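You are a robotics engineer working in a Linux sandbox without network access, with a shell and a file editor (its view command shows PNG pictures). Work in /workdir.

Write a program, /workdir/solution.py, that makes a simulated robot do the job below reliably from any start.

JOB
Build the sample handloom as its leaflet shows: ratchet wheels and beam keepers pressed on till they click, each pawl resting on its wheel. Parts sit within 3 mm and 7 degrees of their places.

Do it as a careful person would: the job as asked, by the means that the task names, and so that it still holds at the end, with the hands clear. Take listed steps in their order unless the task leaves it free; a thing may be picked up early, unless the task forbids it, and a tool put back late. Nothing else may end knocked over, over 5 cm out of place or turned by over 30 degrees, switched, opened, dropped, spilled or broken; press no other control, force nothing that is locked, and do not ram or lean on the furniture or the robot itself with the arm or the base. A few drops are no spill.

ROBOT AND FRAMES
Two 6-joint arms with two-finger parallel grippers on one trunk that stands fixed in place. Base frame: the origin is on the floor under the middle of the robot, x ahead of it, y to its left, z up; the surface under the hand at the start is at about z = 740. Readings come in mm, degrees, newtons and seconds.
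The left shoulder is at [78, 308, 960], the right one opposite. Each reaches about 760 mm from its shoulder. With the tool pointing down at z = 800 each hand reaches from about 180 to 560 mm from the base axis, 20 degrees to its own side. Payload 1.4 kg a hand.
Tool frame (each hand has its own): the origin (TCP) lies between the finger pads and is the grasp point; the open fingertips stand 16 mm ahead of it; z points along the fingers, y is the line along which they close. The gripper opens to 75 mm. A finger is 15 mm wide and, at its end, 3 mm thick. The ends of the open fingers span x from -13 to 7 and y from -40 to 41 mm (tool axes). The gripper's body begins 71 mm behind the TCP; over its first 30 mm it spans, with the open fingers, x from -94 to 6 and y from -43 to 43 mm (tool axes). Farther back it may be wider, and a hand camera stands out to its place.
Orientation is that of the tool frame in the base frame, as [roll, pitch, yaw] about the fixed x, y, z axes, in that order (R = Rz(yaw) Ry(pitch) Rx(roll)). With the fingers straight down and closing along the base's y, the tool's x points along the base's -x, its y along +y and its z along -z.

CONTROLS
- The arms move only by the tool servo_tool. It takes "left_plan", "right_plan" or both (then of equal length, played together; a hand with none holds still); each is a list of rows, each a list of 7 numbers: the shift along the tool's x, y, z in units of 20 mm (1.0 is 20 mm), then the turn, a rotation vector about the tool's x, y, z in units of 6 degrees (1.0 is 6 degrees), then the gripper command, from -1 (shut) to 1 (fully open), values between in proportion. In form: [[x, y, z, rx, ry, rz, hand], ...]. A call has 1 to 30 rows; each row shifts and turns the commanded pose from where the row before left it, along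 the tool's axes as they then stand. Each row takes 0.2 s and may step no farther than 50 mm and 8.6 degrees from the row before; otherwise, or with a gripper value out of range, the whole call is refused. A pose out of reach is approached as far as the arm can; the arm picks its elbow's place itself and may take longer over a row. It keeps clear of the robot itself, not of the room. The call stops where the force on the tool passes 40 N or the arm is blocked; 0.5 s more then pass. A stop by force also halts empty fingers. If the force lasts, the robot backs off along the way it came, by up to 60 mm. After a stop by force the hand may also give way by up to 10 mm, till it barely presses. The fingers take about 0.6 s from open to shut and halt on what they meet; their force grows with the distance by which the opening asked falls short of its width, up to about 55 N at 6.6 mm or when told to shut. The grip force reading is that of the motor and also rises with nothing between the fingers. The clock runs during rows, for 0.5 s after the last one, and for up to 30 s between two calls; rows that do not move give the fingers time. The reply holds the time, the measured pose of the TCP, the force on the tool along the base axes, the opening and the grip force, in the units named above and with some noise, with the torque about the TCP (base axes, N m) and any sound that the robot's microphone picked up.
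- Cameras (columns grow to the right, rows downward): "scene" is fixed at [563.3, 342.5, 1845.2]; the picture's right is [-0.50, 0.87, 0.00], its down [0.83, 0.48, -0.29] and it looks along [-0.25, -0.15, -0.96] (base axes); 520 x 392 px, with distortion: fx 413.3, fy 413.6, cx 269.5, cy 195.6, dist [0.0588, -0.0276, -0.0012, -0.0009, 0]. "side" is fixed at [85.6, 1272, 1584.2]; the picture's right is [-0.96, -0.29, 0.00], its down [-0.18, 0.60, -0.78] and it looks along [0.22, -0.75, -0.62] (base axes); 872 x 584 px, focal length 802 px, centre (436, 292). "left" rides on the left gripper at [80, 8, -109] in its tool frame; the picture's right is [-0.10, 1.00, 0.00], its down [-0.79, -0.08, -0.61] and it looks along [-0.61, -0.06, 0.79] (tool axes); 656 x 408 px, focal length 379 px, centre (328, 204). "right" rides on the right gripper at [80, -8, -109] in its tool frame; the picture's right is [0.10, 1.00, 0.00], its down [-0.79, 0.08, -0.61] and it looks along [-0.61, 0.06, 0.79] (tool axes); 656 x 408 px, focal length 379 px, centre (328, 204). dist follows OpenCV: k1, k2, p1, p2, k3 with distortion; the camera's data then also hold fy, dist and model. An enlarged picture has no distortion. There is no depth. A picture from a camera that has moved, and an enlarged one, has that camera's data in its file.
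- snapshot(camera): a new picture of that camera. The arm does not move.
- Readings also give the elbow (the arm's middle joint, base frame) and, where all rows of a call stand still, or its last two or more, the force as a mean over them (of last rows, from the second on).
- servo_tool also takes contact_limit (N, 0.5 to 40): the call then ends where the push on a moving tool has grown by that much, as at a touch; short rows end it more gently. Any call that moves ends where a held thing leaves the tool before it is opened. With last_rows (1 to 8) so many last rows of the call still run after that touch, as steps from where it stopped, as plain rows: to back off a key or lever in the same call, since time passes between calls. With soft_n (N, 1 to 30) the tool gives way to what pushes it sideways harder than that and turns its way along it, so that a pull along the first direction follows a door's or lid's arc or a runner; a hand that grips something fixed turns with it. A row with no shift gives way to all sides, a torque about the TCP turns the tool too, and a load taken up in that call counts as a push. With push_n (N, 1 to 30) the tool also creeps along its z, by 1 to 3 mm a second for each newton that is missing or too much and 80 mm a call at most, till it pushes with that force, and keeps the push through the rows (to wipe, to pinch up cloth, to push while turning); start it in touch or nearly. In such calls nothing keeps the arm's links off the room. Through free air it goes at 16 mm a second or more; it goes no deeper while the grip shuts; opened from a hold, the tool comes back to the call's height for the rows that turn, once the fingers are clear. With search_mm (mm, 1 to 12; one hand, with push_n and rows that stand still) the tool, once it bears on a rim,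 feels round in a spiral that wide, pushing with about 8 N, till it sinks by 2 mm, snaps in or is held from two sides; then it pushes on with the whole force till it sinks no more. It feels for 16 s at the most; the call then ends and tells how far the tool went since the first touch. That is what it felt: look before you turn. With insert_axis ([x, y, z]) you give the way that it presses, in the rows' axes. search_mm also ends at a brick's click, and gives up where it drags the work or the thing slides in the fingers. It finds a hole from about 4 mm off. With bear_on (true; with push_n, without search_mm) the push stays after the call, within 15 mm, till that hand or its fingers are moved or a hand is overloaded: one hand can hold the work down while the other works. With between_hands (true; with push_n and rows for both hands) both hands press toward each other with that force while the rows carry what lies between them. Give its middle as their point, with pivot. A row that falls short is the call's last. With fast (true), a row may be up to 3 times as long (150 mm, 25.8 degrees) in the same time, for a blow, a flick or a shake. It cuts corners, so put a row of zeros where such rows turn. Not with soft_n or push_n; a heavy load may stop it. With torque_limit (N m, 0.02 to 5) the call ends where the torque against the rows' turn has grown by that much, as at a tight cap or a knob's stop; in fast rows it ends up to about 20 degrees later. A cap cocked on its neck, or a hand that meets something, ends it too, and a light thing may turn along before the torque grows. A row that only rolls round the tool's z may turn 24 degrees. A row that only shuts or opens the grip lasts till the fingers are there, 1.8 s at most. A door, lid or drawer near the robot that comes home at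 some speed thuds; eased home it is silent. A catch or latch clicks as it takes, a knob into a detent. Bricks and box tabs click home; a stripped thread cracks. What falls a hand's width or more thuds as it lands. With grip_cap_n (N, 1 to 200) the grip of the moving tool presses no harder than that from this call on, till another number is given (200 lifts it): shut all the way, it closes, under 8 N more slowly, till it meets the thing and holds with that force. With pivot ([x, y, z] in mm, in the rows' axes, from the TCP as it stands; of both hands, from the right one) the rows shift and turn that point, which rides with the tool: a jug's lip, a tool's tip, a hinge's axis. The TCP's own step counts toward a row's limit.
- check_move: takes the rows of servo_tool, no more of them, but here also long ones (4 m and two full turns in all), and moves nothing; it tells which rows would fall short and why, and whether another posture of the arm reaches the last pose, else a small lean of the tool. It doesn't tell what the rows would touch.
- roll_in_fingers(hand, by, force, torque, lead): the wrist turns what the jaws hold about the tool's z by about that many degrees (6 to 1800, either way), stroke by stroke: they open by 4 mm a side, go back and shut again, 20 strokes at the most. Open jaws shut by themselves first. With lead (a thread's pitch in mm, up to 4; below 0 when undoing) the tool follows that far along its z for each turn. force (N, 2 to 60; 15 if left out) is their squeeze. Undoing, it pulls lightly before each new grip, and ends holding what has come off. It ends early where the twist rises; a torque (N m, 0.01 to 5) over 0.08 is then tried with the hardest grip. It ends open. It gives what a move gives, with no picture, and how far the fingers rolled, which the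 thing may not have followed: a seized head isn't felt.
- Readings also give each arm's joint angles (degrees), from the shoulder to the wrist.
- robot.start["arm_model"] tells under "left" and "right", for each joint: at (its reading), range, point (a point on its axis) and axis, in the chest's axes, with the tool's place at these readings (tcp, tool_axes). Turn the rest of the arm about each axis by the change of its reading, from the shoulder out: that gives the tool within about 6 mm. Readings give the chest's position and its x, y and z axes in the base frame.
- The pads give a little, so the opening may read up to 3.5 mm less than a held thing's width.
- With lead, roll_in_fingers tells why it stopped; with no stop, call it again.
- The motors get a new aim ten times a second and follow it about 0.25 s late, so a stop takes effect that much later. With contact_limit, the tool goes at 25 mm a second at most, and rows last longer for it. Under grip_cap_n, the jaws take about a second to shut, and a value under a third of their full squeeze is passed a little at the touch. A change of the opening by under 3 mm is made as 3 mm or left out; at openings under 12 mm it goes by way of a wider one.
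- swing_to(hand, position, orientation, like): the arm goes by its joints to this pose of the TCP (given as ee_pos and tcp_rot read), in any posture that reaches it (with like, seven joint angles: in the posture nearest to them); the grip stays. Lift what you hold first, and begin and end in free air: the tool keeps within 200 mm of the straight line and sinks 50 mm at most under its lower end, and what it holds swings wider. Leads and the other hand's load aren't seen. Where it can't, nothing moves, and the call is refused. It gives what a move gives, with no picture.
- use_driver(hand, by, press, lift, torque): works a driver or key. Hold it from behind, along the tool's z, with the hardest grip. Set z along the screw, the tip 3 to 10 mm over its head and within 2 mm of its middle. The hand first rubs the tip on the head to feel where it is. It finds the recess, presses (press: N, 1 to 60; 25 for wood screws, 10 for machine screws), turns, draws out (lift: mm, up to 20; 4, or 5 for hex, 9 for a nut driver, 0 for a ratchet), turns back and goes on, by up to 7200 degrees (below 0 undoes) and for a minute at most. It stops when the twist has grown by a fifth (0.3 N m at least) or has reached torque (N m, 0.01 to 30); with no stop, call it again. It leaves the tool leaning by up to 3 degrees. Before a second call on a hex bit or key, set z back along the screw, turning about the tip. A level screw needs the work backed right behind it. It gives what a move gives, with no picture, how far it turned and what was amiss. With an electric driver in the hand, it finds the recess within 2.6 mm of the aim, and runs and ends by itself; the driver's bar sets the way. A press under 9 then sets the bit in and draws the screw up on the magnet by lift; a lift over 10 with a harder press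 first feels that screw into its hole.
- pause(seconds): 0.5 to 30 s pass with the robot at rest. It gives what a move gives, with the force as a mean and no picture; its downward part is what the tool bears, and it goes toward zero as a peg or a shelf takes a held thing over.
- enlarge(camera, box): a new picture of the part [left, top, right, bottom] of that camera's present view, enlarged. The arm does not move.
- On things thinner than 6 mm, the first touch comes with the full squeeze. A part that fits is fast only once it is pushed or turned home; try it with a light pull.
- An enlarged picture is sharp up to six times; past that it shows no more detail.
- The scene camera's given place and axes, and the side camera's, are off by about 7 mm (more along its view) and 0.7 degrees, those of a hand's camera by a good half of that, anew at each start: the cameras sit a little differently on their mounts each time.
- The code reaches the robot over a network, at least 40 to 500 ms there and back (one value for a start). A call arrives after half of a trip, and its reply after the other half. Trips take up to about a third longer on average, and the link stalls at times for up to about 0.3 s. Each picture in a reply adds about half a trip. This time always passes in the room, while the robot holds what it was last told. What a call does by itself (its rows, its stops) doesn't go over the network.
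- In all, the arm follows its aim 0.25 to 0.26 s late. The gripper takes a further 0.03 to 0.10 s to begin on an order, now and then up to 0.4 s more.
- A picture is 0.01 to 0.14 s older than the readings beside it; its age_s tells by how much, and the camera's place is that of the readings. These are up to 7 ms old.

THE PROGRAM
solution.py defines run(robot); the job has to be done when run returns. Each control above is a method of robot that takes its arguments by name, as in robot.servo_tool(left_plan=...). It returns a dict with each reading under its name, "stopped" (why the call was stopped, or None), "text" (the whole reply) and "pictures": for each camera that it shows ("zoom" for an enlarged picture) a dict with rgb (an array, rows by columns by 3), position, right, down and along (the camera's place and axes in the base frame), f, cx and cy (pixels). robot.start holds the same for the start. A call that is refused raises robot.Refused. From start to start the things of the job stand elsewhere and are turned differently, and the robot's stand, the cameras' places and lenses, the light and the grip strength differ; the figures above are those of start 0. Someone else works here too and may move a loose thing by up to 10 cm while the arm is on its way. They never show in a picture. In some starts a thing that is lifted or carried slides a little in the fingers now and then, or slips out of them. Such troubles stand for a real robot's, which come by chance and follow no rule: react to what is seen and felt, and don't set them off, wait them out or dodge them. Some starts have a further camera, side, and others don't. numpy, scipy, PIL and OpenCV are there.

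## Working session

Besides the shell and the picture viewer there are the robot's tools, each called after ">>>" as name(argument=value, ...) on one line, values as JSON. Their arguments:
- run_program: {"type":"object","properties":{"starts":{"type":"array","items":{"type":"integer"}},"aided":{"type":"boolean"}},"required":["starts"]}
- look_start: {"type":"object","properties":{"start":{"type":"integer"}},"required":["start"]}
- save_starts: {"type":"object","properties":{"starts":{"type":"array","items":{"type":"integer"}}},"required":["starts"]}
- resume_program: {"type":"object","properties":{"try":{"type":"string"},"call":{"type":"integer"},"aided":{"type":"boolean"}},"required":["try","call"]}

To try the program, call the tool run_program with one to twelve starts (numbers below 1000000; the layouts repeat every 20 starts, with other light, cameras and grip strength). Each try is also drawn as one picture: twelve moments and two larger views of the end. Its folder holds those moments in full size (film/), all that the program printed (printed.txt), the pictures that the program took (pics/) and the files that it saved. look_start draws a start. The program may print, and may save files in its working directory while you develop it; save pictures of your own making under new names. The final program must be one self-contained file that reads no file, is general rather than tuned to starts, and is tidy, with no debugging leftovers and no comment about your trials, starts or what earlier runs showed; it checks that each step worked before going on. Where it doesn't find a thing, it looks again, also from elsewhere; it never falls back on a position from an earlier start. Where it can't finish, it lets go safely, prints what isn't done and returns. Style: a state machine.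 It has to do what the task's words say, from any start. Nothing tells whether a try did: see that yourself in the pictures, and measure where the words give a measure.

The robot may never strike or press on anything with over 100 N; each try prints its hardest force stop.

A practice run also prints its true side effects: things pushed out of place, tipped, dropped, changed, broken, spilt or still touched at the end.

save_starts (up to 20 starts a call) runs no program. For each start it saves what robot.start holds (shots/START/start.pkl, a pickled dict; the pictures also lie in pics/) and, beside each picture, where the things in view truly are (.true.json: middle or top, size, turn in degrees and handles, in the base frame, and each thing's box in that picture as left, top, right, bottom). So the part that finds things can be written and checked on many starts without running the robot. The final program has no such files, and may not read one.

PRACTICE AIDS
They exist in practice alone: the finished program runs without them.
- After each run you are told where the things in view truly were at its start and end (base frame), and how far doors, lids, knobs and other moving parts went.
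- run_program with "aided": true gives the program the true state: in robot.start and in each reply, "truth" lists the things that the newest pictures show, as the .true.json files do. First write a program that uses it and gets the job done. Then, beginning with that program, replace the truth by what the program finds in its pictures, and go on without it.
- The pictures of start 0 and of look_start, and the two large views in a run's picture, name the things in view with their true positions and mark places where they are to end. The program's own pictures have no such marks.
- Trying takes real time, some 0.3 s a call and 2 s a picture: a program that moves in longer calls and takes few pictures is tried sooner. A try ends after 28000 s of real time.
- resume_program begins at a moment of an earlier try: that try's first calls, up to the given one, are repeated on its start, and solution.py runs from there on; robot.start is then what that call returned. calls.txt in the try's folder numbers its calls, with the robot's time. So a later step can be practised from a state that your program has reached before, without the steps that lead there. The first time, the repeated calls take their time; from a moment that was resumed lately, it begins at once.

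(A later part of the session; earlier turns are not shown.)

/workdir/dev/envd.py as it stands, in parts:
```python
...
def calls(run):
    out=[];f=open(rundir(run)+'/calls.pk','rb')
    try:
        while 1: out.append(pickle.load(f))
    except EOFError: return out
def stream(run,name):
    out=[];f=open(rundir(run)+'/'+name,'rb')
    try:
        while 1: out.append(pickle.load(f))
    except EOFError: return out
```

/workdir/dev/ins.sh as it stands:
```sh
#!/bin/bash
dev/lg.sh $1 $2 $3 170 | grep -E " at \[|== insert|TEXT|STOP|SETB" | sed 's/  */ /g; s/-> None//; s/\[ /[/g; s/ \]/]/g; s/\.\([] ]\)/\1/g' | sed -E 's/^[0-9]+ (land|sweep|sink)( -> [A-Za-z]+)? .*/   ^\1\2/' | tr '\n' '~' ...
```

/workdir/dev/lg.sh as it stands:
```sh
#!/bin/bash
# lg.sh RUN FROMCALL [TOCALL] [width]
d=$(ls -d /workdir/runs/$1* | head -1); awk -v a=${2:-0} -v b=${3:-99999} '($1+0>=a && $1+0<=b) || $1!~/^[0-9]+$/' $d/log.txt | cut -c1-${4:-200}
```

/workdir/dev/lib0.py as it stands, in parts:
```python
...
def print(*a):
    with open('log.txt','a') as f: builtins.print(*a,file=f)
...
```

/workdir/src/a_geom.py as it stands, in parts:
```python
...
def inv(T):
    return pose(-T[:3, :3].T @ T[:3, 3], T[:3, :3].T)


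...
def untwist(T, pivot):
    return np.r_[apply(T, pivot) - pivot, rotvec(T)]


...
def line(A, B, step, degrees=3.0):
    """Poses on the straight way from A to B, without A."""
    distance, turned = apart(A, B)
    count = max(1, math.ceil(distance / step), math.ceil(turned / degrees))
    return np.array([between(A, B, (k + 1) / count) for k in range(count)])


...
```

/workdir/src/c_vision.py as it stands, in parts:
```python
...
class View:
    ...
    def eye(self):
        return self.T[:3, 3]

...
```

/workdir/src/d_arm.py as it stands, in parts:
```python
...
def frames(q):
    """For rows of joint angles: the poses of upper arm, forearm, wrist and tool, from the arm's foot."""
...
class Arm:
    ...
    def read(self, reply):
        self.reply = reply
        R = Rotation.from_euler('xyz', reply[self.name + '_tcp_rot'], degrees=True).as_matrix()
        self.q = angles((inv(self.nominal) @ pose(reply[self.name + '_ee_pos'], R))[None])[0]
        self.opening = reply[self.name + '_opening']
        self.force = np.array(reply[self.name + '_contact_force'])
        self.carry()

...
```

```bash
cd /workdir && ls runs/017_start3 | grep -v -E "^(f0|look|state)"; ls runs/017_start3/film; dev/ins.sh 017_start3 300 460 | head -150
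```

```text
calls.pk
calls.txt
film
film.png
joints.pk
log.txt
piclist.txt
pics
printed.txt
solution.py
00_0s.png
01_24s.png
02_68s.png
03_95s.png
04_138s.png
05_172s.png
06_240s.png
07_299s.png
08_414s.png
09_510s.png
10_662s.png
11_712s.png
301 == insert rail clock 490 real 439
306 hover [1 -1]  at [-3.4 0.3 44.9] tilt [-0.1 6.2 0.4] aim [-3 -0 45] F [-3.5 1.9 -1.6] 
307 at [-3 -0.6 42.2] tilt [-0.2 6.1 0.3] aim [-2.8 -0.2 42] F [0.8 0.5 1.5] 
308 at [-2.7 -0.4 39.4] tilt [-0.1 6.2 0.3] aim [-2.8 0.2 39] F [-0.6 -0 0.3] 
309 at [-3.1 -0.2 36.8] tilt [-0.2 6.1 0.2] aim [-3 0.5 36] F [-0.4 -0.1 -0.1] 
310 at [-4.2 0.5 33.5] tilt [-0 6.2 0] aim [-2.9 0.6 33] F [0.5 0.1 2.3] 
311 at [-2.8 -0 28.8] tilt [-0.1 6.2 0.1] aim [-2.2 0.3 28] F [0.4 0.6 -0.6] 
312 at [-2.5 -0.1 24] tilt [-0.1 6.2 0.2] aim [-2.3 0.3 23] F [-0.5 1 0.7] 
313 at [-2.6 1.7 20.5] tilt [0.3 6.1 0.2] aim [-2.6 0.4 18] F [0.2 0.4 3.2] 
314 at [-2.2 1.1 19.1] tilt [0.5 6.1 0.3] aim [-2.9 -0.7 15] F [-0.2 0.7 4.4] ^land -> True
315 at [-1.8 1.9 19] tilt [0.6 6.3 0.4] aim [0.6 -0.7 16.1] F [-4.1 -1.8 5.3] 
316 at [-1.6 2.3 19.3] tilt [0.7 6.9 0.5] aim [4.1 -0.7 16] F [-3.4 -0.5 3.5] 
317 at [-0.2 2.7 19.1] tilt [0.7 7.6 0.7] aim [7.6 -0.7 16] F [-3.2 0.4 3.9] 
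318 at [0.4 3 19] tilt [0.7 8.3 0.7] aim [11.1 -0.7 16] F [-4.5 -1.3 4.2] ^sweep
319 at [0.3 2.8 18.8] tilt [0.6 8.1 0.7] aim [7.9 0.4 12] F [-0.6 -1.7 6.4] 
320 at [0.2 2.5 18.4] tilt [0.4 7.8 0.6] aim [5.6 1.2 8] F [1.4 -2.2 11.7] ^sink -> False
321 at [0.6 2.6 18.8] tilt [0.4 7.6 0.6] aim [9.1 1.2 15.4] F [-2.8 -2.1 5.5] 
322 at [1 3.2 18.9] tilt [0.4 8.5 0.5] aim [12.6 1.2 15.4] F [-4.8 -1.3 4.5] ^sweep
323 at [0.7 2.8 18.6] tilt [0.3 8.3 0.4] aim [9.1 1.8 11.4] F [0.1 -2.5 8.8] 
324 at [0.3 1.9 15.1] tilt [0.1 7.7 0.4] aim [6.6 2.1 7.4] F [-0.9 -2 8.8] 
325 at [0.3 1.5 14.5] tilt [0.2 7.4 0.3] aim [4.7 2 3.4] F [0.5 -2.3 12.1] ^sink -> False
326 at [0.7 1.8 14.8] tilt [0.1 7.4 0.2] aim [8.2 2 11.5] F [-3.1 -1.5 4.7] 
327 at [0.8 1.8 14.9] tilt [0.1 8.1 0.2] aim [11.7 2 11.5] F [-3.6 -1.6 2.9] 
328 at [2 2.1 14.4] tilt [-0.1 9 -0.1] aim [15.2 2 11.5] F [-4.7 -1.4 3.1] ^sweep
329 at [1.5 2.1 12] tilt [-0.5 8.8 -0.1] aim [11.3 2.1 7.5] F [-1.1 -1 4.8] 
330 at [0.9 0.6 2.6] tilt [-0.6 3 -0.3] aim [4.4 2.1 3.5] F [1.1 0.3 0.7] 
331 at [1.1 -1.9 1.5] tilt [-0.5 1.3 -0.3] aim [2 1 -0.5] F [1.8 0.1 3.1] 
332 at [1.1 -2.2 0.6] tilt [-0.2 0.9 -0.2] aim [1.4 -1 -4.5] F [1.6 -1.7 8] 
333 at [1.3 -2 0.3] tilt [0.1 0.6 -0.2] aim [1.2 -1.8 -8.5] F [-1.4 1.8 12.5] 
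334 at [1.4 -1.8 0.1] tilt [0.6 0.2 -0.2] aim [1.3 -1.9 -12.5] F [-0 1 18.9] ^sink -> True
335 at [2 -1 0.6] tilt [0.6 0.2 0] aim [1.4 -1.8 -1.9] F [0.4 -2.4 3.6] 
353 == insert rail clock 566 real 499
359 hover [-1 -1]  at [3.2 -0.6 46.1] tilt [0.1 -6.1 -0.2] aim [3 -0 45] F [-2.5 0.7 -1.1] 
360 at [4.3 -0.6 44.5] tilt [0.1 -6.3 -0.2] aim [2.9 0.4 42] F [-0.2 -0.8 1.2] 
361 at [3.2 0.1 41.4] tilt [0.1 -6.1 -0.1] aim [2.1 0.7 39] F [0.6 0.4 0.7] 
362 at [3 -0.7 38.5] tilt [0.1 -6.2 -0.2] aim [2 0.6 36] F [-2 0.6 2] 
363 at [3.4 -0.2 38.2] tilt [0.1 -6.2 -0.1] aim [2 1.1 33] F [3.6 -2 4.3] 
364 at [3.7 -0.9 36.5] tilt [-0 -6.6 -0.3] aim [1.8 1.2 28] F [4.5 -1.6 4.1] ^land -> False
365 at [4 -0.4 38.6] tilt [0 -6.2 -0.1] aim [3.7 -0.9 36.5] F [-5.2 1.8 -3.4] 
366 at [1.5 0 42.3] tilt [0.2 -5.6 -0.1] aim [3 -0 45] F [-2 -0 -2] 
367 at [2.6 -0.4 42.2] tilt [0.2 -5.7 -0.1] aim [4 -0 42] F [-1.9 0.6 -1.6] 
368 at [5 -0.8 41.6] tilt [0.1 -6.2 -0.1] aim [4.2 0.2 39] F [0.5 -0.6 1] 
369 at [3.5 -0.2 37.7] tilt [0.1 -6.1 -0.1] aim [3.1 0.7 36] F [2.8 -0.4 0.8] 
370 at [3.4 -0.1 36.8] tilt [0.1 -6.1 -0.1] aim [2.9 0.8 33] F [0.7 -1.3 1.1] 
371 at [3.6 -0.6 35.9] tilt [0.1 -6.2 -0.2] aim [2.7 0.9 28] F [0.8 0 3.7] ^land -> False
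372 at [3.2 -1.6 37.7] tilt [0.1 -6.1 -0.2] aim [3.6 -0.6 35.9] F [-5.7 3.3 -1.4] 
373 at [1.9 -0.8 42.1] tilt [0.3 -5.5 -0.1] aim [3 -0 45] F [0.5 0.2 -0.9] 
374 at [2.9 -0.8 41.9] tilt [0.2 -5.7 -0.1] aim [3.6 0.5 42] F [-0.9 0.6 -1.2] 
375 at [4 -0.6 41] tilt [0.1 -6 -0] aim [3.5 1.1 39] F [0.3 0.4 -0.2] 
376 at [3 -0.3 38.7] tilt [0.1 -6 -0] aim [2.8 1.5 36] F [-0.1 -0.9 -0.6] 
377 at [3.6 -0.4 36.4] tilt [0.1 -6.2 -0.1] aim [2.7 1.8 33] F [0.7 0.1 0.1] 
378 at [3.6 -0 36.1] tilt [-0 -6.3 -0.1] aim [2.3 2.1 28] F [3.9 -1 3.5] ^land -> False
379 at [2.2 -1 37.1] tilt [0.1 -6 -0.1] aim [3.6 -0 36.1] F [-1.8 -0 -1.2] 
380 at [1.2 -1 42.7] tilt [0.4 -5.5 -0.2] aim [3 -0 45] F [0.6 0.8 -1.1] 
386 hover [-1 -1]  at [3.1 0.7 45.3] tilt [-0 -6.1 -0.1] aim [3 -0 45] F [5.2 -2.8 0] 
387 at [3.8 -0.9 43.8] tilt [-0 -6.2 -0.2] aim [3.3 -0.1 42] F [-0.5 0.7 -0] 
388 at [4 -0.6 40.9] tilt [-0 -6.3 -0.2] aim [3.1 0.6 39] F [-0.2 0.2 0.1] 
389 at [4.4 -0.2 38.3] tilt [-0 -6.3 -0.2] aim [2.9 1.3 36] F [1 -0.3 0] 
390 at [3.9 -0.7 37.8] tilt [-0.2 -6.5 -0.3] aim [2.4 1.6 33] F [0.7 0.8 3.6] 
391 at [4.7 -1 35.7] tilt [-0.2 -6.7 -0.4] aim [2.2 2.3 28] F [-3.2 1.8 3.7] ^land -> False
392 at [4.5 -0.9 36.9] tilt [-0 -6.1 -0.4] aim [4.7 -1 35.7] F [-2.4 0.9 -1.1] 
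393 at [1.4 -0.1 40.1] tilt [0.2 -5.4 -0.3] aim [3 -0 45] F [0 0.4 -2.1] 
394 at [3 -0.5 39.7] tilt [0.1 -5.7 -0.2] aim [3.7 -0.4 42] F [-0.1 1 -1.2] 
395 at [4.2 -1.5 39.8] tilt [-0 -6 -0.4] aim [3.4 -0.6 39] F [0.9 0.1 -0.2] 
396 at [3.1 -0.6 36.6] tilt [-0 -6 -0.3] aim [2.5 -0.1 36] F [1.8 -1.1 1] 
397 at [3.2 -0.9 36.3] tilt [-0 -6 -0.4] aim [2.2 -0.2 33] F [3.4 -0.4 1.4] 
398 at [3.1 -0.9 35.7] tilt [-0 -6.1 -0.3] aim [1.8 -0.1 28] F [3.8 -1.2 4.8] ^land -> False
399 at [3.1 -0.8 36.2] tilt [-0 -6.1 -0.3] aim [3.1 -0.9 35.7] F [-1.6 0.2 -0.9] 
400 at [1.8 -0.5 41] tilt [0.2 -5.6 -0.3] aim [3 -0 45] F [-0.5 0.4 -2.4] 
401 at [3.2 -0.6 40.4] tilt [0.1 -5.9 -0.3] aim [3.5 0.3 42] F [0.8 -0.9 -0.9] 
402 at [2.3 0.1 37.6] tilt [0.1 -5.9 -0.3] aim [3.1 0.7 39] F [1.6 0.2 -0.2] 
403 at [3.6 -0.3 37.2] tilt [-0 -6.2 -0.3] aim [3.2 0.7 36] F [2.1 -1.1 -0.4] 
404 at [4.2 0.1 36.1] tilt [-0 -6.3 -0.2] aim [2.5 0.9 33] F [1.1 -1.5 0.8] 
405 at [4 -0.2 35.7] tilt [-0.1 -6.7 -0.2] aim [1.5 0.9 28] F [2.1 -0.2 4] ^land -> False
406 at [4.2 -0.2 36.5] tilt [0.2 -6.1 -0.2] aim [4 -0.2 35.7] F [-2.4 1.1 -1.2] 
407 at [2.2 0.3 40.6] tilt [0.4 -5.6 -0.4] aim [3 -0 45] F [0.1 -0 -1.6] 
412 hover [-1 -1]  at [2.9 -0.1 45.3] tilt [-0.1 -6.1 0.2] aim [3 -0 45] F [-6.9 4.4 -2.5] 
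413 at [2.8 -0.7 43.1] tilt [-0.1 -6.1 0.2] aim [1.9 -0 42] F [1 0.2 -0.2] 
414 at [1.6 -0.6 40.2] tilt [-0.1 -6.1 0.2] aim [0.9 0.3 39] F [1.4 0.5 0.1] 
415 at [1.6 -0.3 37.8] tilt [-0.2 -6.2 0.2] aim [0.6 0.5 36] F [1.3 -1 0.5] 
416 at [1.7 -0.4 37.3] tilt [-0.2 -6.3 0.2] aim [0.4 0.6 33] F [2.6 -1.1 1.7] 
417 at [1.6 -0.4 36.2] tilt [-0.3 -6.6 0.2] aim [0.1 0.8 28] F [1.1 -0 3.7] ^land -> False
418 at [1.6 -0.9 37.9] tilt [-0.2 -6.3 0.2] aim [1.6 -0.4 36.2] F [-6.1 3.6 -0.6] 
419 at [1.9 0.8 44.3] tilt [-0.1 -5.9 0.4] aim [3 -0 45] F [-1.5 -0.1 -3] 
420 at [2.4 -0.8 42.8] tilt [-0.1 -6 0.3] aim [3.1 -0.9 42] F [-3 1.8 1.4] 
421 at [3.5 -1.7 41.4] tilt [-0.2 -6.3 0.2] aim [2.8 -0.7 39] F [0.9 -0.4 0.6] 
422 at [3.2 -1.1 38.2] tilt [-0.2 -6.3 0.3] aim [1.9 -0.1 36] F [-0.3 0.3 1] 
423 at [3 -0.7 36.8] tilt [-0.2 -6.3 0.3] aim [1.2 0.2 33] F [3.5 -1.5 0.8] 
424 at [3 -1.1 35.3] tilt [-0.2 -6.5 0.2] aim [0.7 0.3 28] F [2.6 -1 3.1] ^land -> False
425 at [2.1 -1 36.8] tilt [-0.1 -6.2 0.2] aim [3 -1.1 35.3] F [-2.9 1.5 -0.3] 
426 at [1.2 -0.2 41.2] tilt [0.2 -5.6 0.2] aim [3 -0 45] F [0.3 0.4 -1.6] 
427 at [2.3 0.4 41.5] tilt [0.1 -5.7 0.4] aim [3.8 -0 42] F [-0.1 -0.7 -1] 
428 at [4.2 -1.2 41.4] tilt [-0.1 -6.2 0.3] aim [4 -0.4 39] F [-0.7 0.4 -0.2] 
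429 at [3.1 -0.9 38.2] tilt [-0.1 -6.2 0.3] aim [3 0.2 36] F [0.2 0.7 -0] 
430 at [3 -0.4 35.7] tilt [-0.1 -6.2 0.3] aim [2.6 0.6 33] F [0.1 0.4 0.4] 
431 at [3.4 -0.4 35.2] tilt [-0.2 -6.4 0.1] aim [2.4 0.7 28] F [1.3 -1.4 3.3] ^land -> False
432 at [2.9 -1.9 36.7] tilt [-0.1 -6.1 0.1] aim [3.4 -0.4 35.2] F [2.3 0.1 -0.9] 
433 at [1.4 -0.1 41.2] tilt [0.2 -5.5 0.1] aim [3 -0 45] F [-0 -0.5 -1.1] 
439 hover [-1 -1]  at [3.5 -0.3 45.9] tilt [-0.1 -6.2 0] aim [3 -0 45] F [-0.2 0.1 0.3] 
440 at [3.4 0.3 44.2] tilt [-0.2 -6.2 0.1] aim [2.9 0.7 42] F [0.1 -0.4 -0.6] 
441 at [3.2 0.4 40.5] tilt [-0.1 -6.2 0.1] aim [2.8 1 39] F [0 0.4 0.6] 
442 at [2.7 0.6 37.9] tilt [-0.2 -6.2 0.1] aim [2.9 1.3 36] F [-0.6 -0.3 -0.3] 
443 at [3 0.5 37.1] tilt [-0.1 -6.2 0.1] aim [3.3 1.4 33] F [-0.6 -0.5 1.2] 
444 at [3.5 0.8 36] tilt [-0.2 -6.3 0] aim [3.5 1.7 28] F [0.9 -0.5 3.3] ^land -> False
445 at [3 0.6 37] tilt [-0.1 -6.1 0] aim [3.5 0.8 36] F [-1.9 0.9 -0.7] 
446 at [2.5 0.6 43] tilt [0.2 -5.8 -0.1] aim [3 -0 45] F [-0.5 0.9 -1] 
447 at [3.4 0.5 42.7] tilt [0.1 -5.9 0] aim [3.2 0.3 42] F [1 -0.3 -0.1] 
448 at [3.3 0.2 40.9] tilt [0.1 -6.1 0] aim [2.9 0.6 39] F [0.1 0.7 -0.6] 
449 at [2.9 1.2 37.4] tilt [0.1 -6 0] aim [2.7 1.1 36] F [-2 0.3 0.6] 
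450 at [3.5 0.1 36.7] tilt [0.1 -6.2 0] aim [2.7 1.1 33] F [-2.9 1.4 0.6] 
451 at [4.3 0.8 35.4] tilt [-0 -6.5 -0] aim [2.3 1.7 28] F [4.6 -2.8 3.9] ^land -> False
452 at [4.4 0.7 36.4] tilt [0.1 -6.1 -0.1] aim [4.3 0.8 35.4] F [2.1 -0.8 -1.2] 
453 at [1.5 1 40.1] tilt [0.5 -5.3 -0.1] aim [3 -0 45] F [0.3 0.5 -1.8] 
454 at [3.1 0.7 39.9] tilt [0.3 -5.7 -0.1] aim [3.6 -0.4 42] F [1.2 0.6 -0.7] 
455 at [3.9 -0.1 38.9] tilt [0.2 -5.9 -0.1] aim [3.2 -0.7 39] F [0.6 -0.3 0.3] 
456 at [2.7 -0.2 36.1] tilt [0.2 -5.9 0] aim [2.3 -0.5 36] F [2.1 -0 0.4] 
457 at [2.9 -0.1 35.8] tilt [0.2 -5.9 0] aim [2.2 -0.2 33] F [3 -0.6 2.2] 
458 at [2.8 -0.1 35.5] tilt [0.2 -6 0] aim [2 0 28] F [4.4 -1.4 4.8] ^land -> False
459 at [2.7 0.3 35.9] tilt [0.2 -6.1 0] aim [2.8 -0.1 35.5] F [-0.5 0.4 0.3] 
460 at [1.7 1 41] tilt [0.5 -5.5 -0] aim [3 -0 45] F [-0.6 0.5 -1.5] 
460 SETBACK the rail does not go in
```

View /workdir/start0/pics/000_side.png

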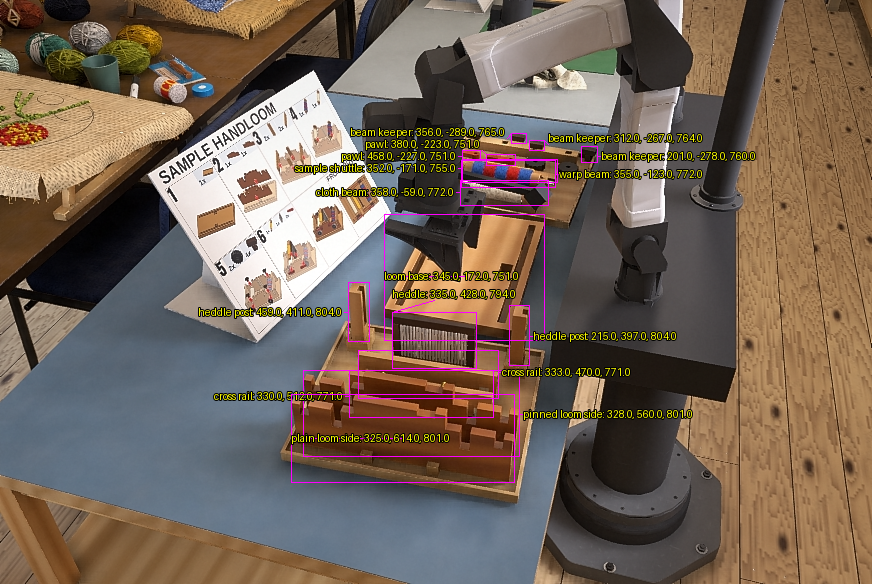

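View /workdir/runs/017_start3/film.png

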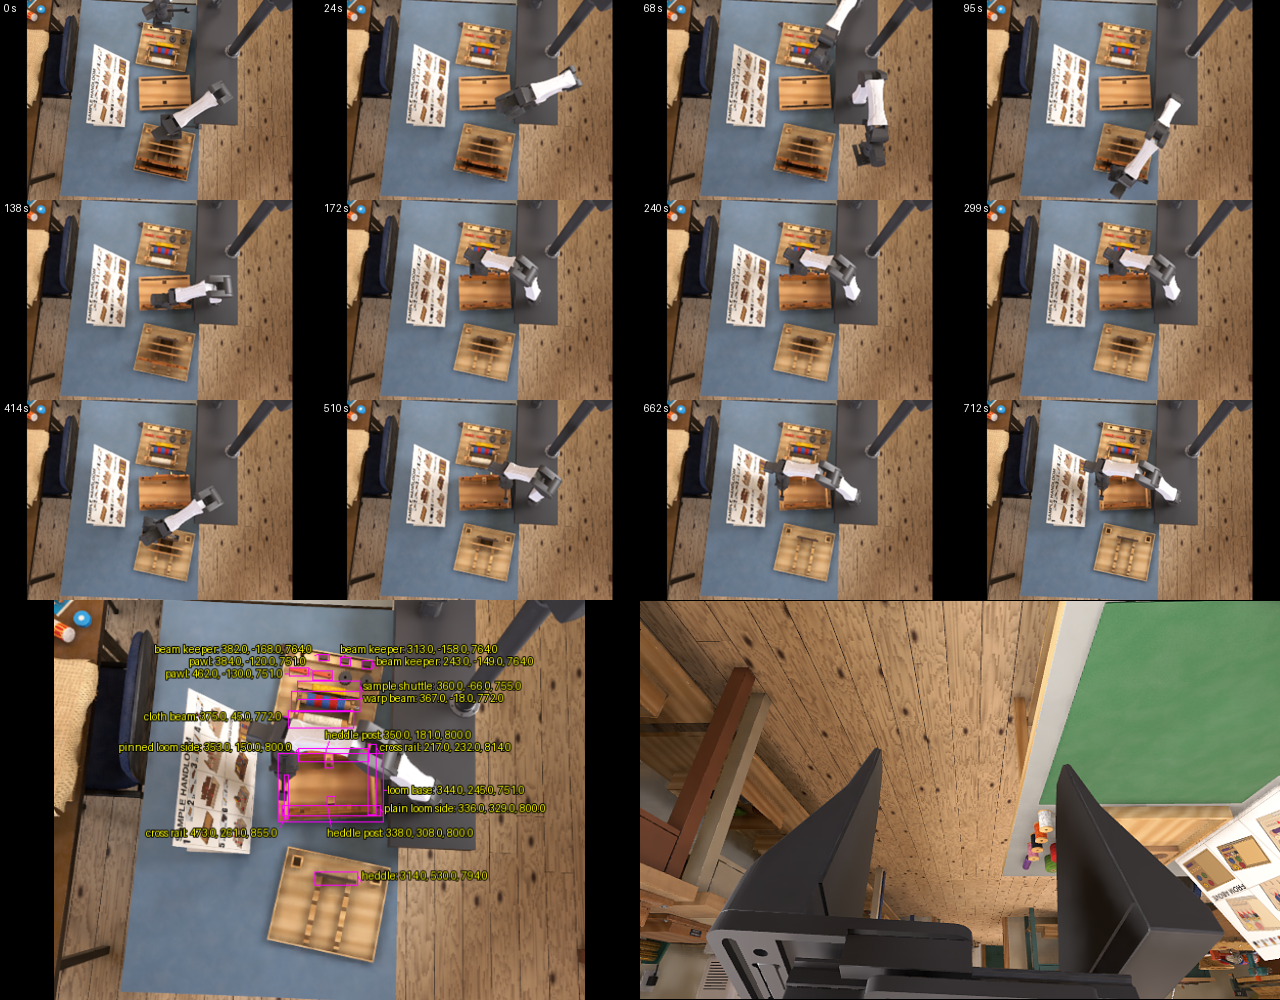

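```bash
cd /workdir && ls v pics | head -60; dev/lg.sh 017_start3 345 362 260; cat runs/017_start3/printed.txt | head -40
```

```text
pics:

v:
a.png
b.png
scenes0.png
scenes1.png
350 == weigh rail clock 561 real 493
351    fit 70 sc 103 cam [-0.5  2.9 -0.8] 0.4 | base 0.99/113 [ 0.9 -2.   0. ] 0.1 | frame tray 0.70/160 [-0.3  0.6  0. ] 0.1 | plain side 0.92/50  | rail 0.88/92 [-1.6  1.7  1.3] 3.5 0.1s
351 == plan rail clock 561 real 494
351 == carry rail clock 561 real 494
353    fit 71 sc 145 cam [ 0.5 -1.5 -1.2] 0.4 | fittings tray 0.95/21 [ 1.3 -0.1  0. ] 0.4 | base 0.82/90 [-1.7  1.4  0. ] 0.2 | pinned side 0.94/146  | post 0.86/159  | rail 0.95/93 [ 0.3 -3.1 -2.9] 4.3 0.2s
353 == insert rail clock 566 real 499
357    fit 72 sc 129 cam [ 0.2 -0.3 -0.9] 0.1 | fittings tray 1.00/25 [ 0. -0.  0.] 0.0 | base 0.95/81 [-0.1  0.2  0. ] 0.1 | pinned side 0.89/79  | post 0.92/13  | post 0.84/157  | rail 0.97/92 [ 0.2 -1.  -1.7] 1.9 0.2s
359     hover [-1 -1] -> None at [ 3.2 -0.6 46.1] tilt [ 0.1 -6.1 -0.2] aim [ 3. -0. 45.] F [-2.5  0.7 -1.1] 
360        at [ 4.3 -0.6 44.5] tilt [ 0.1 -6.3 -0.2] aim [ 2.9  0.4 42. ] F [-0.2 -0.8  1.2] 
361        at [ 3.2  0.1 41.4] tilt [ 0.1 -6.1 -0.1] aim [ 2.1  0.7 39. ] F [0.6 0.4 0.7] 
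362        at [ 3.  -0.7 38.5] tilt [ 0.1 -6.2 -0.2] aim [ 2.   0.6 36. ] F [-2.   0.6  2. ] 
  File "solution.py", line 1742, in run
    else: b.run(getattr(b, name))
          ~~~~~^^^^^^^^^^^^^^^^^^
  File "solution.py", line 1497, in run
    state = state()
  File "solution.py", line 1726, in state
    try: return f(s, *a, **k)
                ~^^^^^^^^^^^^
  File "solution.py", line 1616, in insert
    self.insertion.go_home()
    ~~~~~~~~~~~~~~~~~~~~~~^^
  File "solution.py", line 1477, in go_home
    raise Setback(f'the {self.arm.load.name} does not go in')
<run_path>.Setback: the rail does not go in

Traceback (most recent call last):
  File "solution.py", line 1742, in run
    else: b.run(getattr(b, name))
          ~~~~~^^^^^^^^^^^^^^^^^^
  File "solution.py", line 1497, in run
    state = state()
  File "solution.py", line 1726, in state
    try: return f(s, *a, **k)
                ~^^^^^^^^^^^^
  File "solution.py", line 1616, in insert
    self.insertion.go_home()
    ~~~~~~~~~~~~~~~~~~~~~~^^
  File "solution.py", line 1477, in go_home
    raise Setback(f'the {self.arm.load.name} does not go in')
<run_path>.Setback: the rail does not go in
```

```bash
cd /workdir && python3 - <<'E'
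import cv2,glob,json
for f in sorted(glob.glob('runs/017_start3/pics/*.png'))[:12]:
    j=json.load(open(f[:-3]+'json')); print(f,cv2.imread(f).shape,j.get('f'))
E
cat dev/env.py; cat dev/xlib.py; sed -n 1,12p runs/017_start3/calls.txt | cut -c1-200; dev/lg.sh 017_start3 0 60 250
```

```text
runs/017_start3/pics/000_left.png (408, 656, 3) 379.4
runs/017_start3/pics/000_right.png (408, 656, 3) 379.4
runs/017_start3/pics/000_scene.png (392, 520, 3) 469.9
runs/017_start3/pics/000_side.png (584, 872, 3) 802.3
runs/017_start3/pics/007_zoom.png (392, 520, 3) 474.2
runs/017_start3/pics/008_zoom.png (392, 520, 3) 1590.5
runs/017_start3/pics/010_zoom.png (392, 520, 3) 1550.1
runs/017_start3/pics/011_zoom.png (392, 520, 3) 1483.6
runs/017_start3/pics/014_left.png (408, 656, 3) 379.4
runs/017_start3/pics/016_left.png (408, 656, 3) 379.4
runs/017_start3/pics/019_left.png (408, 656, 3) 379.4
runs/017_start3/pics/021_left.png (408, 656, 3) 379.4
import re,json,glob,pickle,sys,time,os
os.environ.setdefault('OPENBLAS_NUM_THREADS','1')
exec(open('/workdir/dev/meas.py').read())
for _f in sorted(glob.glob('/workdir/src/[b-y]_*.py')): exec(compile(open(_f).read(),_f,'exec'))
_s=open('/workdir/dev/pm.py').read(); exec(_s[_s.index('def draw'):_s.index('def layout')])
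def kit(base,lt,rt):
    W=[Thing('base',SHAPES['base'],flat(base[0],base[1],762,base[2]))]
    for n,p in(('frame tray',lt),('fittings tray',rt)):
        T=flat(p[0],p[1],740,p[2]); W.append(Thing(n,SHAPES[n],T)); W+=[Thing(k,SHAPES[k],T@P) for k,P in PACKING[n]]
    return W
def truth(s):
    seen={}
    for f in glob.glob(f'/workdir/shots/{s%20}/pics/*.true.json'):
        for t in json.load(open(f))['things']: seen[(t['name'],tuple(t['centre']))]=t
    return list(seen.values())
def true_kit(s):
    T=truth(s); g=lambda n:[t for t in T if t['name']==n][0]; f=lambda n,o=0:g(n)['centre'][:2]+[g(n)['yaw']+o]
    return kit(f('loom base'),f('plain loom side'),f('sample shuttle',90))
def read_pose(r,h): return pose(r[h+'_ee_pos'],Rotation.from_euler('xyz',r[h+'_tcp_rot'],degrees=True).as_matrix())
class FakeRobot:
    def __init__(s,n=0): s.start=pickle.load(open(f'/workdir/shots/{n}/start.pkl','rb'))
def hulls(view,things,im=None,col=(0,255,0),gamma=.6):
    if im is None: im=np.ascontiguousarray((255*(view.rgb[:,:,::-1]/255)**gamma).astype(np.uint8))
    for t in things:
        for s in t.shape.solids:
            u,d=view.project(apply(t.T,s.corners))
            if d.min()>20: cv2.polylines(im,[(cv2.convexHull(u.astype(np.float32))*4).astype(np.int32)],True,col,1,cv2.LINE_AA,2)
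    return im
def true_of(name,near):
    ts=[t for t in (D.robot.truth or []) if name in t['name']]
    return min(ts,key=lambda t:np.linalg.norm(np.array(t['centre'])-near)) if ts else None
def show(I,tag='',truth=False):
    a=I.arm; R=inv(I.frame)@a.tool@a.grip@inv(I.world.base.T@I.seat)@I.frame; t=''
    if truth:
        a.robot.snapshot(camera=a.name); t=true_of(a.load.name.split()[-1],a.load.T[:3,3]); t=t and (t['centre'],t['foot_top_z'],t['yaw'],t['tilt'])
    log(tag,'at',I.where(),'tilt',np.degrees(rotvec(R)),'aim',I.where(a.aimed),'F',a.force@I.frame[:3,:3],t)
def extra(a): return [l for l in a.reply['text'].split('\n') if not l.startswith(('left_','right_','chest','left j','right j'))]
1 1.6 s servo_tool
2 5.1 s servo_tool
3 6.8 s servo_tool
4 10.8 s servo_tool
5 11.2 s enlarge
6 18.8 s enlarge
7 19.3 s enlarge
8 19.9 s enlarge
9 24.0 s servo_tool
10 24.4 s snapshot
11 28.4 s servo_tool
12 28.8 s snapshot
0 == rise  clock 0 real 0
4 == survey  clock 11 real 5
5    fit 1 sc 164 cam [ 0.  0. -0.] 0.0 | fittings tray 0.82/257 [0.4 2.2 6.5] 1.1 | cloth beam 0.95/59 [-1.4  2.4  7.2] 1.1 | warp beam 0.74/88  | shuttle 0.62/77  | wheel 0.67/39  | wheel 0.68/37  | pawl 0.70/20  | pawl 0.80/20  | keeper 0.92/12  |
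5    fit 2 sc 90 cam [ 0.  0. -0.] 0.0 | fittings tray 0.67/253 [-1.4  4.5  0.5] 0.6 | cloth beam 0.43/58 [-0.4  4.4  1. ] 0.6 | warp beam 0.19/88  | shuttle 0.43/77  | wheel 0.00/27  | wheel 0.00/26  | pawl 0.45/20  | pawl 0.05/22  | keeper 0.00/10 
5    fit 3 sc 99 cam [ 0.  0. -0.] 0.0 | fittings tray 0.79/252 [-2.5 -5.6  2.8] 1.2 | cloth beam 0.19/58 [-4.6 -5.3  3.1] 1.2 | warp beam 0.17/86  | shuttle 0.68/78  | wheel 0.00/26  | wheel 0.17/24  | pawl 0.05/20  | pawl 0.00/20  | keeper 0.30/10 
5    fit 4 sc 92 cam [ 0.  0. -0.] 0.0 | fittings tray 0.69/259 [-2.4  1.8  5.3] 1.6 | cloth beam 0.60/58 [0.1 1.4 4.5] 1.6 | warp beam 0.13/83  | shuttle 0.21/78  | wheel 0.09/33  | wheel 0.30/33  | pawl 0.05/21  | pawl 0.00/21  | keeper 0.50/12  | 
5    fit 5 sc 91 cam [ 0.  0. -0.] 0.0 | base 1.00/259 [ 2.2 -2.3  0.6] 0.8 0.2s
5    fit 6 sc 91 cam [ 0.  0. -0.] 0.0 | base 1.00/259 [ 2.4 -2.3  0.8] 1.6 0.1s
5    fit 7 sc 47 cam [ 0.  0. -0.] 0.0 | base 0.60/260 [-1.   1.5  3.7] 0.7 0.1s
5    fit 8 sc 46 cam [ 0.  0. -0.] 0.0 | base 0.57/258 [-1.8  1.7  3.6] 2.6 0.1s
5    fit 9 sc 183 cam [ 0.  0. -0.] 0.0 | frame tray 0.74/260 [-1.1 -1.7  1.5] 1.1 | plain side 0.88/89 [-3.  -1.3  1.3] 1.1 | pinned side 0.72/100  | rail 0.98/53  | rail 0.98/53  | heddle 1.00/51  | post 0.89/9  | post 0.90/10  0.4s
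5    fit 10 sc 120 cam [ 0.  0. -0.] 0.0 | frame tray 0.84/261 [ 0.9 -1.6 -1.2] 1.2 | plain side 0.16/92 [-1.1 -0.7  0.2] 1.2 | pinned side 0.56/100  | rail 0.73/52  | rail 0.39/51  | heddle 0.02/49  | post 0.56/9  | post 0.50/10  0.4s
5    fit 11 sc 79 cam [ 0.  0. -0.] 0.0 | frame tray 0.48/258 [ 4.4 -7.9 -1.9] 0.8 | plain side 0.33/89 [ 4.8 -8.6 -3.1] 0.8 | pinned side 0.34/103  | rail 0.33/55  | rail 0.06/54  | heddle 0.58/52  | post 0.56/9  | post 0.00/10  0.4s
5    fit 12 sc 89 cam [ 0.  0. -0.] 0.0 | frame tray 0.51/257 [ 4.4 13.  -9.4] 1.8 | plain side 0.33/95 [ 4.7 10.2 -7.8] 1.8 | pinned side 0.43/105  | rail 0.25/57  | rail 0.54/57  | heddle 0.16/50  | post 0.78/9  | post 0.00/10  0.3s
5    fit 13 sc 44 cam [ 0.  0. -0.] 0.0 | leaflet 0.98/127 [-2.6  3.1  6.9] 0.5 0.1s
5    fit 14 sc 12 cam [ 0.  0. -0.] 0.0 | leaflet 0.40/110 [ 3.4 -3.   0.3] 1.4 0.1s
5    fit 15 sc 41 cam [ 0.  0. -0.] 0.0 | leaflet 0.98/127 [-2.5 18.9  6.5] 0.6 0.0s
5    fit 16 sc 12 cam [ 0.  0. -0.] 0.0 | leaflet 0.38/120 [13.2  5.6 -1. ] 0.9 0.0s
8    fit 17 sc 755 cam [24.9 16.   2.4] 1.3 | fittings tray 0.85/784 [-9.1 19.9  0. ] 0.2 | base 0.94/573 [-8.3 19.3  0. ] 0.1 | frame tray 0.75/516  | leaflet 0.93/226 [-7.8 17.5  0. ] 0.1 | trunk 0.92/365  1.1s
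8 == calibrate  clock 11 real 24
10    fit 18 sc 42 cam [-2.2  1.4  2.3] 0.1 | left arm 0.95/58 [ 0. -0.  0.] 0.0 | left arm 0.97/58 [0. 0. 0.] 0.0 0.0s
10    fit 19 sc 168 cam [ 0.4 -3.9  1.5] 5.7 | base 0.99/146 [-0.  0.  0.] 0.0 | frame tray 0.89/149 [0. 0. 0.] 0.0 | plain side 0.81/150  | pinned side 0.85/148  0.4s
12    fit 20 sc 82 cam [-2.2  1.5  2.1] 0.2 | left arm 0.93/116 [ 0. -0.  0.] 0.0 | left arm 0.97/116 [0. 0. 0.] 0.0 0.0s
12    fit 21 sc 128 cam [ 3.2 -2.9  1.2] 0.5 | frame tray 0.89/152 [0. 0. 0.] 0.0 | plain side 0.93/149 [0. 0. 0.] 0.0 | pinned side 0.89/145  0.3s
14    fit 22 sc 124 cam [-2.2  1.5  2.1] 0.2 | left arm 0.95/174 [ 0. -0.  0.] 0.0 | left arm 0.96/174 [0. 0. 0.] 0.0 0.1s
14    fit 23 sc 232 cam [-0.5  0.6  0.6] 0.4 | fittings tray 0.82/102 [-0.  0.  0.] 0.0 | base 0.94/150 [-0.  0.  0.] 0.0 | frame tray 0.85/146  | cloth beam 0.64/53  | warp beam 0.61/64  | plain side 0.83/152  | pinned side 0.86/154  0.5s
16    fit 24 sc 168 cam [-2.2  1.4  2.1] 0.3 | left arm 0.96/232 [ 0. -0.  0.] 0.0 | left arm 0.96/232 [0. 0. 0.] 0.0 0.1s
16    fit 25 sc 179 cam [ 0.5 -2.9 -2.4] 0.7 | fittings tray 0.74/158 [-0.  0.  0.] 0.0 | base 0.95/150 [-0.  0.  0.] 0.0 | frame tray 0.91/148  | cloth beam 0.77/91  | warp beam 0.72/148  0.5s
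18    fit 26 sc 209 cam [-2.2  1.4  2.1] 0.3 | left arm 0.96/290 [ 0. -0.  0.] 0.0 | left arm 0.96/290 [0. 0. 0.] 0.0 0.1s
18    fit 27 sc 151 cam [-1.1  1.  -1.1] 0.3 | base 0.99/143 [-0.  0.  0.] 0.0 | frame tray 0.85/152 [0. 0. 0.] 0.0 | plain side 0.80/103  | pinned side 0.72/152  0.4s
20    fit 28 sc 253 cam [-2.2  1.3  2.1] 0.3 | left arm 0.95/348 [ 0. -0.  0.] 0.0 | left arm 0.97/348 [0. 0. 0.] 0.0 0.1s
20    fit 29 sc 247 cam [ 1.  -0.1  1.4] 0.1 | fittings tray 0.86/154 [-0.  0.  0.] 0.0 | base 0.95/153 [-0.  0.  0.] 0.0 | frame tray 0.90/150  | cloth beam 0.82/102  | warp beam 0.80/94  | plain side 0.90/84  | pinned side 0.83/161  0.4s
23    fit 30 sc 34 cam [ 3.6 -4.4 -6.5] 0.2 | right arm 1.00/53 [-0.  0. -0.] 0.0 | right arm 0.96/53 [-0. -0. -0.] 0.0 0.0s
23    fit 31 sc 153 cam [9.1 0.6 5.1] 7.5 | fittings tray 0.76/148 [-0.  0.  0.] 0.0 | base 0.61/152 [-0.  0.  0.] 0.0 | frame tray 1.00/49  | cloth beam 0.67/149  | warp beam 0.85/146  0.5s
25    fit 32 sc 70 cam [ 3.7 -4.5 -6.6] 0.2 | right arm 0.98/106 [-0.  0. -0.] 0.0 | right arm 0.94/106 [-0. -0. -0.] 0.0 0.1s
25    fit 33 sc 175 cam [-3.4 -1.5 -1.4] 0.9 | fittings tray 0.82/159 [-0.  0.  0.] 0.0 | base 0.88/146 [-0.  0.  0.] 0.0 | frame tray 0.78/41  | cloth beam 0.62/151  | warp beam 0.49/150  | plain side 0.96/47  | pinned side 0.76/34  0.5s
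27    fit 34 sc 109 cam [ 3.7 -4.5 -6.7] 0.2 | right arm 0.98/159 [-0.  0. -0.] 0.0 | right arm 0.95/159 [-0. -0. -0.] 0.0 0.1s
27    fit 35 sc 91 cam [-3.5 -5.6  1.1] 0.5 | base 0.97/145 [-0.  0.  0.] 0.0 | frame tray 0.94/128 [0. 0. 0.] 0.0 | plain side 0.75/4  | pinned side 0.97/33  0.3s
29    fit 36 sc 143 cam [ 3.7 -4.5 -6.8] 0.2 | right arm 0.98/212 [-0.  0. -0.] 0.0 | right arm 0.95/212 [-0. -0. -0.] 0.0 0.1s
29    fit 37 sc 196 cam [-1.4  1.7  0.7] 0.3 | fittings tray 0.81/149 [-0.  0.  0.] 0.0 | base 0.68/148 [-0.  0.  0.] 0.0 | frame tray 0.96/113  | cloth beam 0.87/156  | warp beam 0.86/149  | pinned side 0.90/10  0.5s
31    fit 38 sc 183 cam [ 3.7 -4.5 -6.7] 0.2 | right arm 0.98/265 [-0.  0. -0.] 0.0 | right arm 0.95/265 [-0. -0. -0.] 0.0 0.1s
31    fit 39 sc 192 cam [ 2.7 -0.2 -2.1] 0.2 | fittings tray 0.78/145 [-0.  0.  0.] 0.0 | base 0.57/144 [-0.  0.  0.] 0.0 | frame tray 0.95/150  | cloth beam 0.79/150  | warp beam 0.82/147  0.4s
32 == lay_out  clock 84 real 63
32 == choose  clock 84 real 63
32 == plan plain side clock 84 real 63
32 == spot plain side clock 84 real 63
35    fit 40 sc 79 cam [-1.3  1.3 -0.7] 0.2 | plain side 0.81/156 [ 1.5 -1.3 -0.2] 0.3 | base 0.97/36 [-0.3  0.   0. ] 0.1 | frame tray 0.44/160  0.2s
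35 == grasp plain side clock 89 real 67
45 == weigh plain side clock 104 real 76
46    fit 41 sc 85 cam [-1.2  3.1  2.9] 0.2 | base 0.85/33 [ 0.5 -0.9  0. ] 0.2 | frame tray 0.68/142 [ 0.5 -1.5  0. ] 0.1 | plain side 0.93/158 [-1.5  2.9  4.1] 0.2 0.2s
46 == plan plain side clock 104 real 77
46 == carry plain side clock 104 real 77
48    fit 42 sc 179 cam [ 0.5  0.8 -0.4] 0.1 | fittings tray 1.00/92 [ 0.3 -1.4  0. ] 0.2 | base 0.97/159 [ 0.1 -0.9  0. ] 0.0 | frame tray 0.91/161  | plain side 0.92/159 [ 0.7  0.4 -1. ] 0.3 0.2s
48 == insert plain side clock 111 real 84
52    fit 43 sc 200 cam [-0.3  0.3  0.1] 0.1 | fittings tray 0.99/130 [ 0.4 -0.2  0. ] 0.2 | base 0.99/157 [-0.1  0.2  0. ] 0.0 | frame tray 0.96/165  | plain side 0.94/158 [-0.3  0.2  0. ] 0.3 0.2s
54     hover [1 1] -> None at [-2.1 -3.2 26. ] tilt [-6.   0.8  0.1] aim [-3.  -3.5 25. ] F [-1.4 -1.7 -4. ] 
55        at [-2.6 -3.8 23.6] tilt [-6.1  0.8 -0.1] aim [-3.5 -3.7 22. ] F [ 0.4 -0.7 -1.3] 
56        at [-2.8 -3.3 20.9] tilt [-6.1  0.8 -0.1] aim [-3.8 -3.5 19. ] F [-0.6 -0.8 -1. ] 
57        at [-2.2 -3.4 16.8] tilt [-6.1  0.8  0. ] aim [-3.9 -3.6 16. ] F [ 0.2 -0.5 -2.1] 
58        at [-1.6 -3.3 14.5] tilt [-6.1  0.5 -0. ] aim [-4.4 -3.7 13. ] F [-0.8 -0.2 -1.3] 
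58     land  -> True at [-1.6 -3.3 14.5] tilt [-6.1  0.5 -0. ] aim [-4.4 -3.7 13. ] F [-0.8 -0.2 -1.3] 
59        at [ 1.4 -1.4 13.6] tilt [-6.3  0.3 -0.1] aim [-0.9 -0.2 11.5] F [-0.8 -0.  -1. ] 
60        at [ 1.7  0.2 13. ] tilt [-6.6  0.4 -0.3] aim [-0.9  3.3 10.6] F [-2.1 -1.7  0.3] 
  File "solution.py", line 1742, in run
    else: b.run(getattr(b, name))
          ~~~~~^^^^^^^^^^^^^^^^^^
  File "solution.py", line 1497, in run
    state = state()
  File "solution.py", line 1726, in state
    try: return f(s, *a, **k)
                ~^^^^^^^^^^^^
  File "solution.py", line 1616, in insert
    self.insertion.go_home()
    ~~~~~~~~~~~~~~~~~~~~~~^^
  File "solution.py", line 1477, in go_home
    raise Setback(f'the {self.arm.load.name} does not go in')
<run_path>.Setback: the rail does not go in
```

```bash
cd /workdir && cat > dev/t.py <<'E'
exec(open('dev/envd.py').read())
rows=[]
for run in ('017_start3','017_start4','017_start10','017_start0'):
    C={c[0]:c for c in calls(run)}
    for n,name,qs,q,F,k in stream(run,'joints.pk'):
        r=C[n][3]; M=np.array(r[name+'_moment'])
        T=frames(np.vstack([q,q+0.01*np.eye(6)]))[3]
        J=np.array([untwist(t@inv(T[0]),T[0][:3,3]) for t in T[1:]]).T/np.radians(.01)
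        tau=J.T@np.r_[F/1000,M]
        rows.append(np.r_[np.radians(qs[-1]-q),-tau,len(qs),n])
R=np.array(rows); print(R.shape)
import matplotlib
E
cat >> dev/t.py <<'E'
E
sed -i 's/^import matplotlib//' dev/t.py
cat >> dev/t.py <<'E'
im=np.full((640,1200,3),255,np.uint8)
for j in range(6):
    d,t=R[:,j],R[:,6+j]; ok=np.abs(d)<.15; K=np.polyfit(d[ok],t[ok],1); print(j,K,np.std(t[ok]-np.polyval(K,d[ok])))
    sx,sy=np.percentile(np.abs(d),99.5),np.percentile(np.abs(t),99.5); ox,oy=200+400*(j%3),160+320*(j//3)
    cv2.line(im,(ox-190,oy),(ox+190,oy),(200,200,200)); cv2.line(im,(ox,oy-150),(ox,oy+150),(200,200,200))
    cv2.putText(im,'J%d %.2fdeg %.2fNm'%(j+1,np.degrees(sx),sy),(ox-190,oy-140),0,.5,(0,0,0))
    for a,b,c in zip(d,t,R[:,12]): cv2.circle(im,(int(ox+np.clip(a/sx,-1,1)*190),int(oy-np.clip(b/sy,-1,1)*150)),1,(255,0,0) if c<8 else (0,0,255),-1)
cv2.imwrite('v/a.png',im)
E
python3 dev/t.py
```

```text
(1458, 14)
0 [49.1 -0. ] 0.31904017399480356
1 [30.7 -0.2] 0.7037131742964929
2 [73.9 -0.2] 0.9760521661843863
3 [10.3  0. ] 0.7366923547845678
4 [9. 0.] 0.15402224291924252
5 [7.1 0. ] 0.1143554631023517
```

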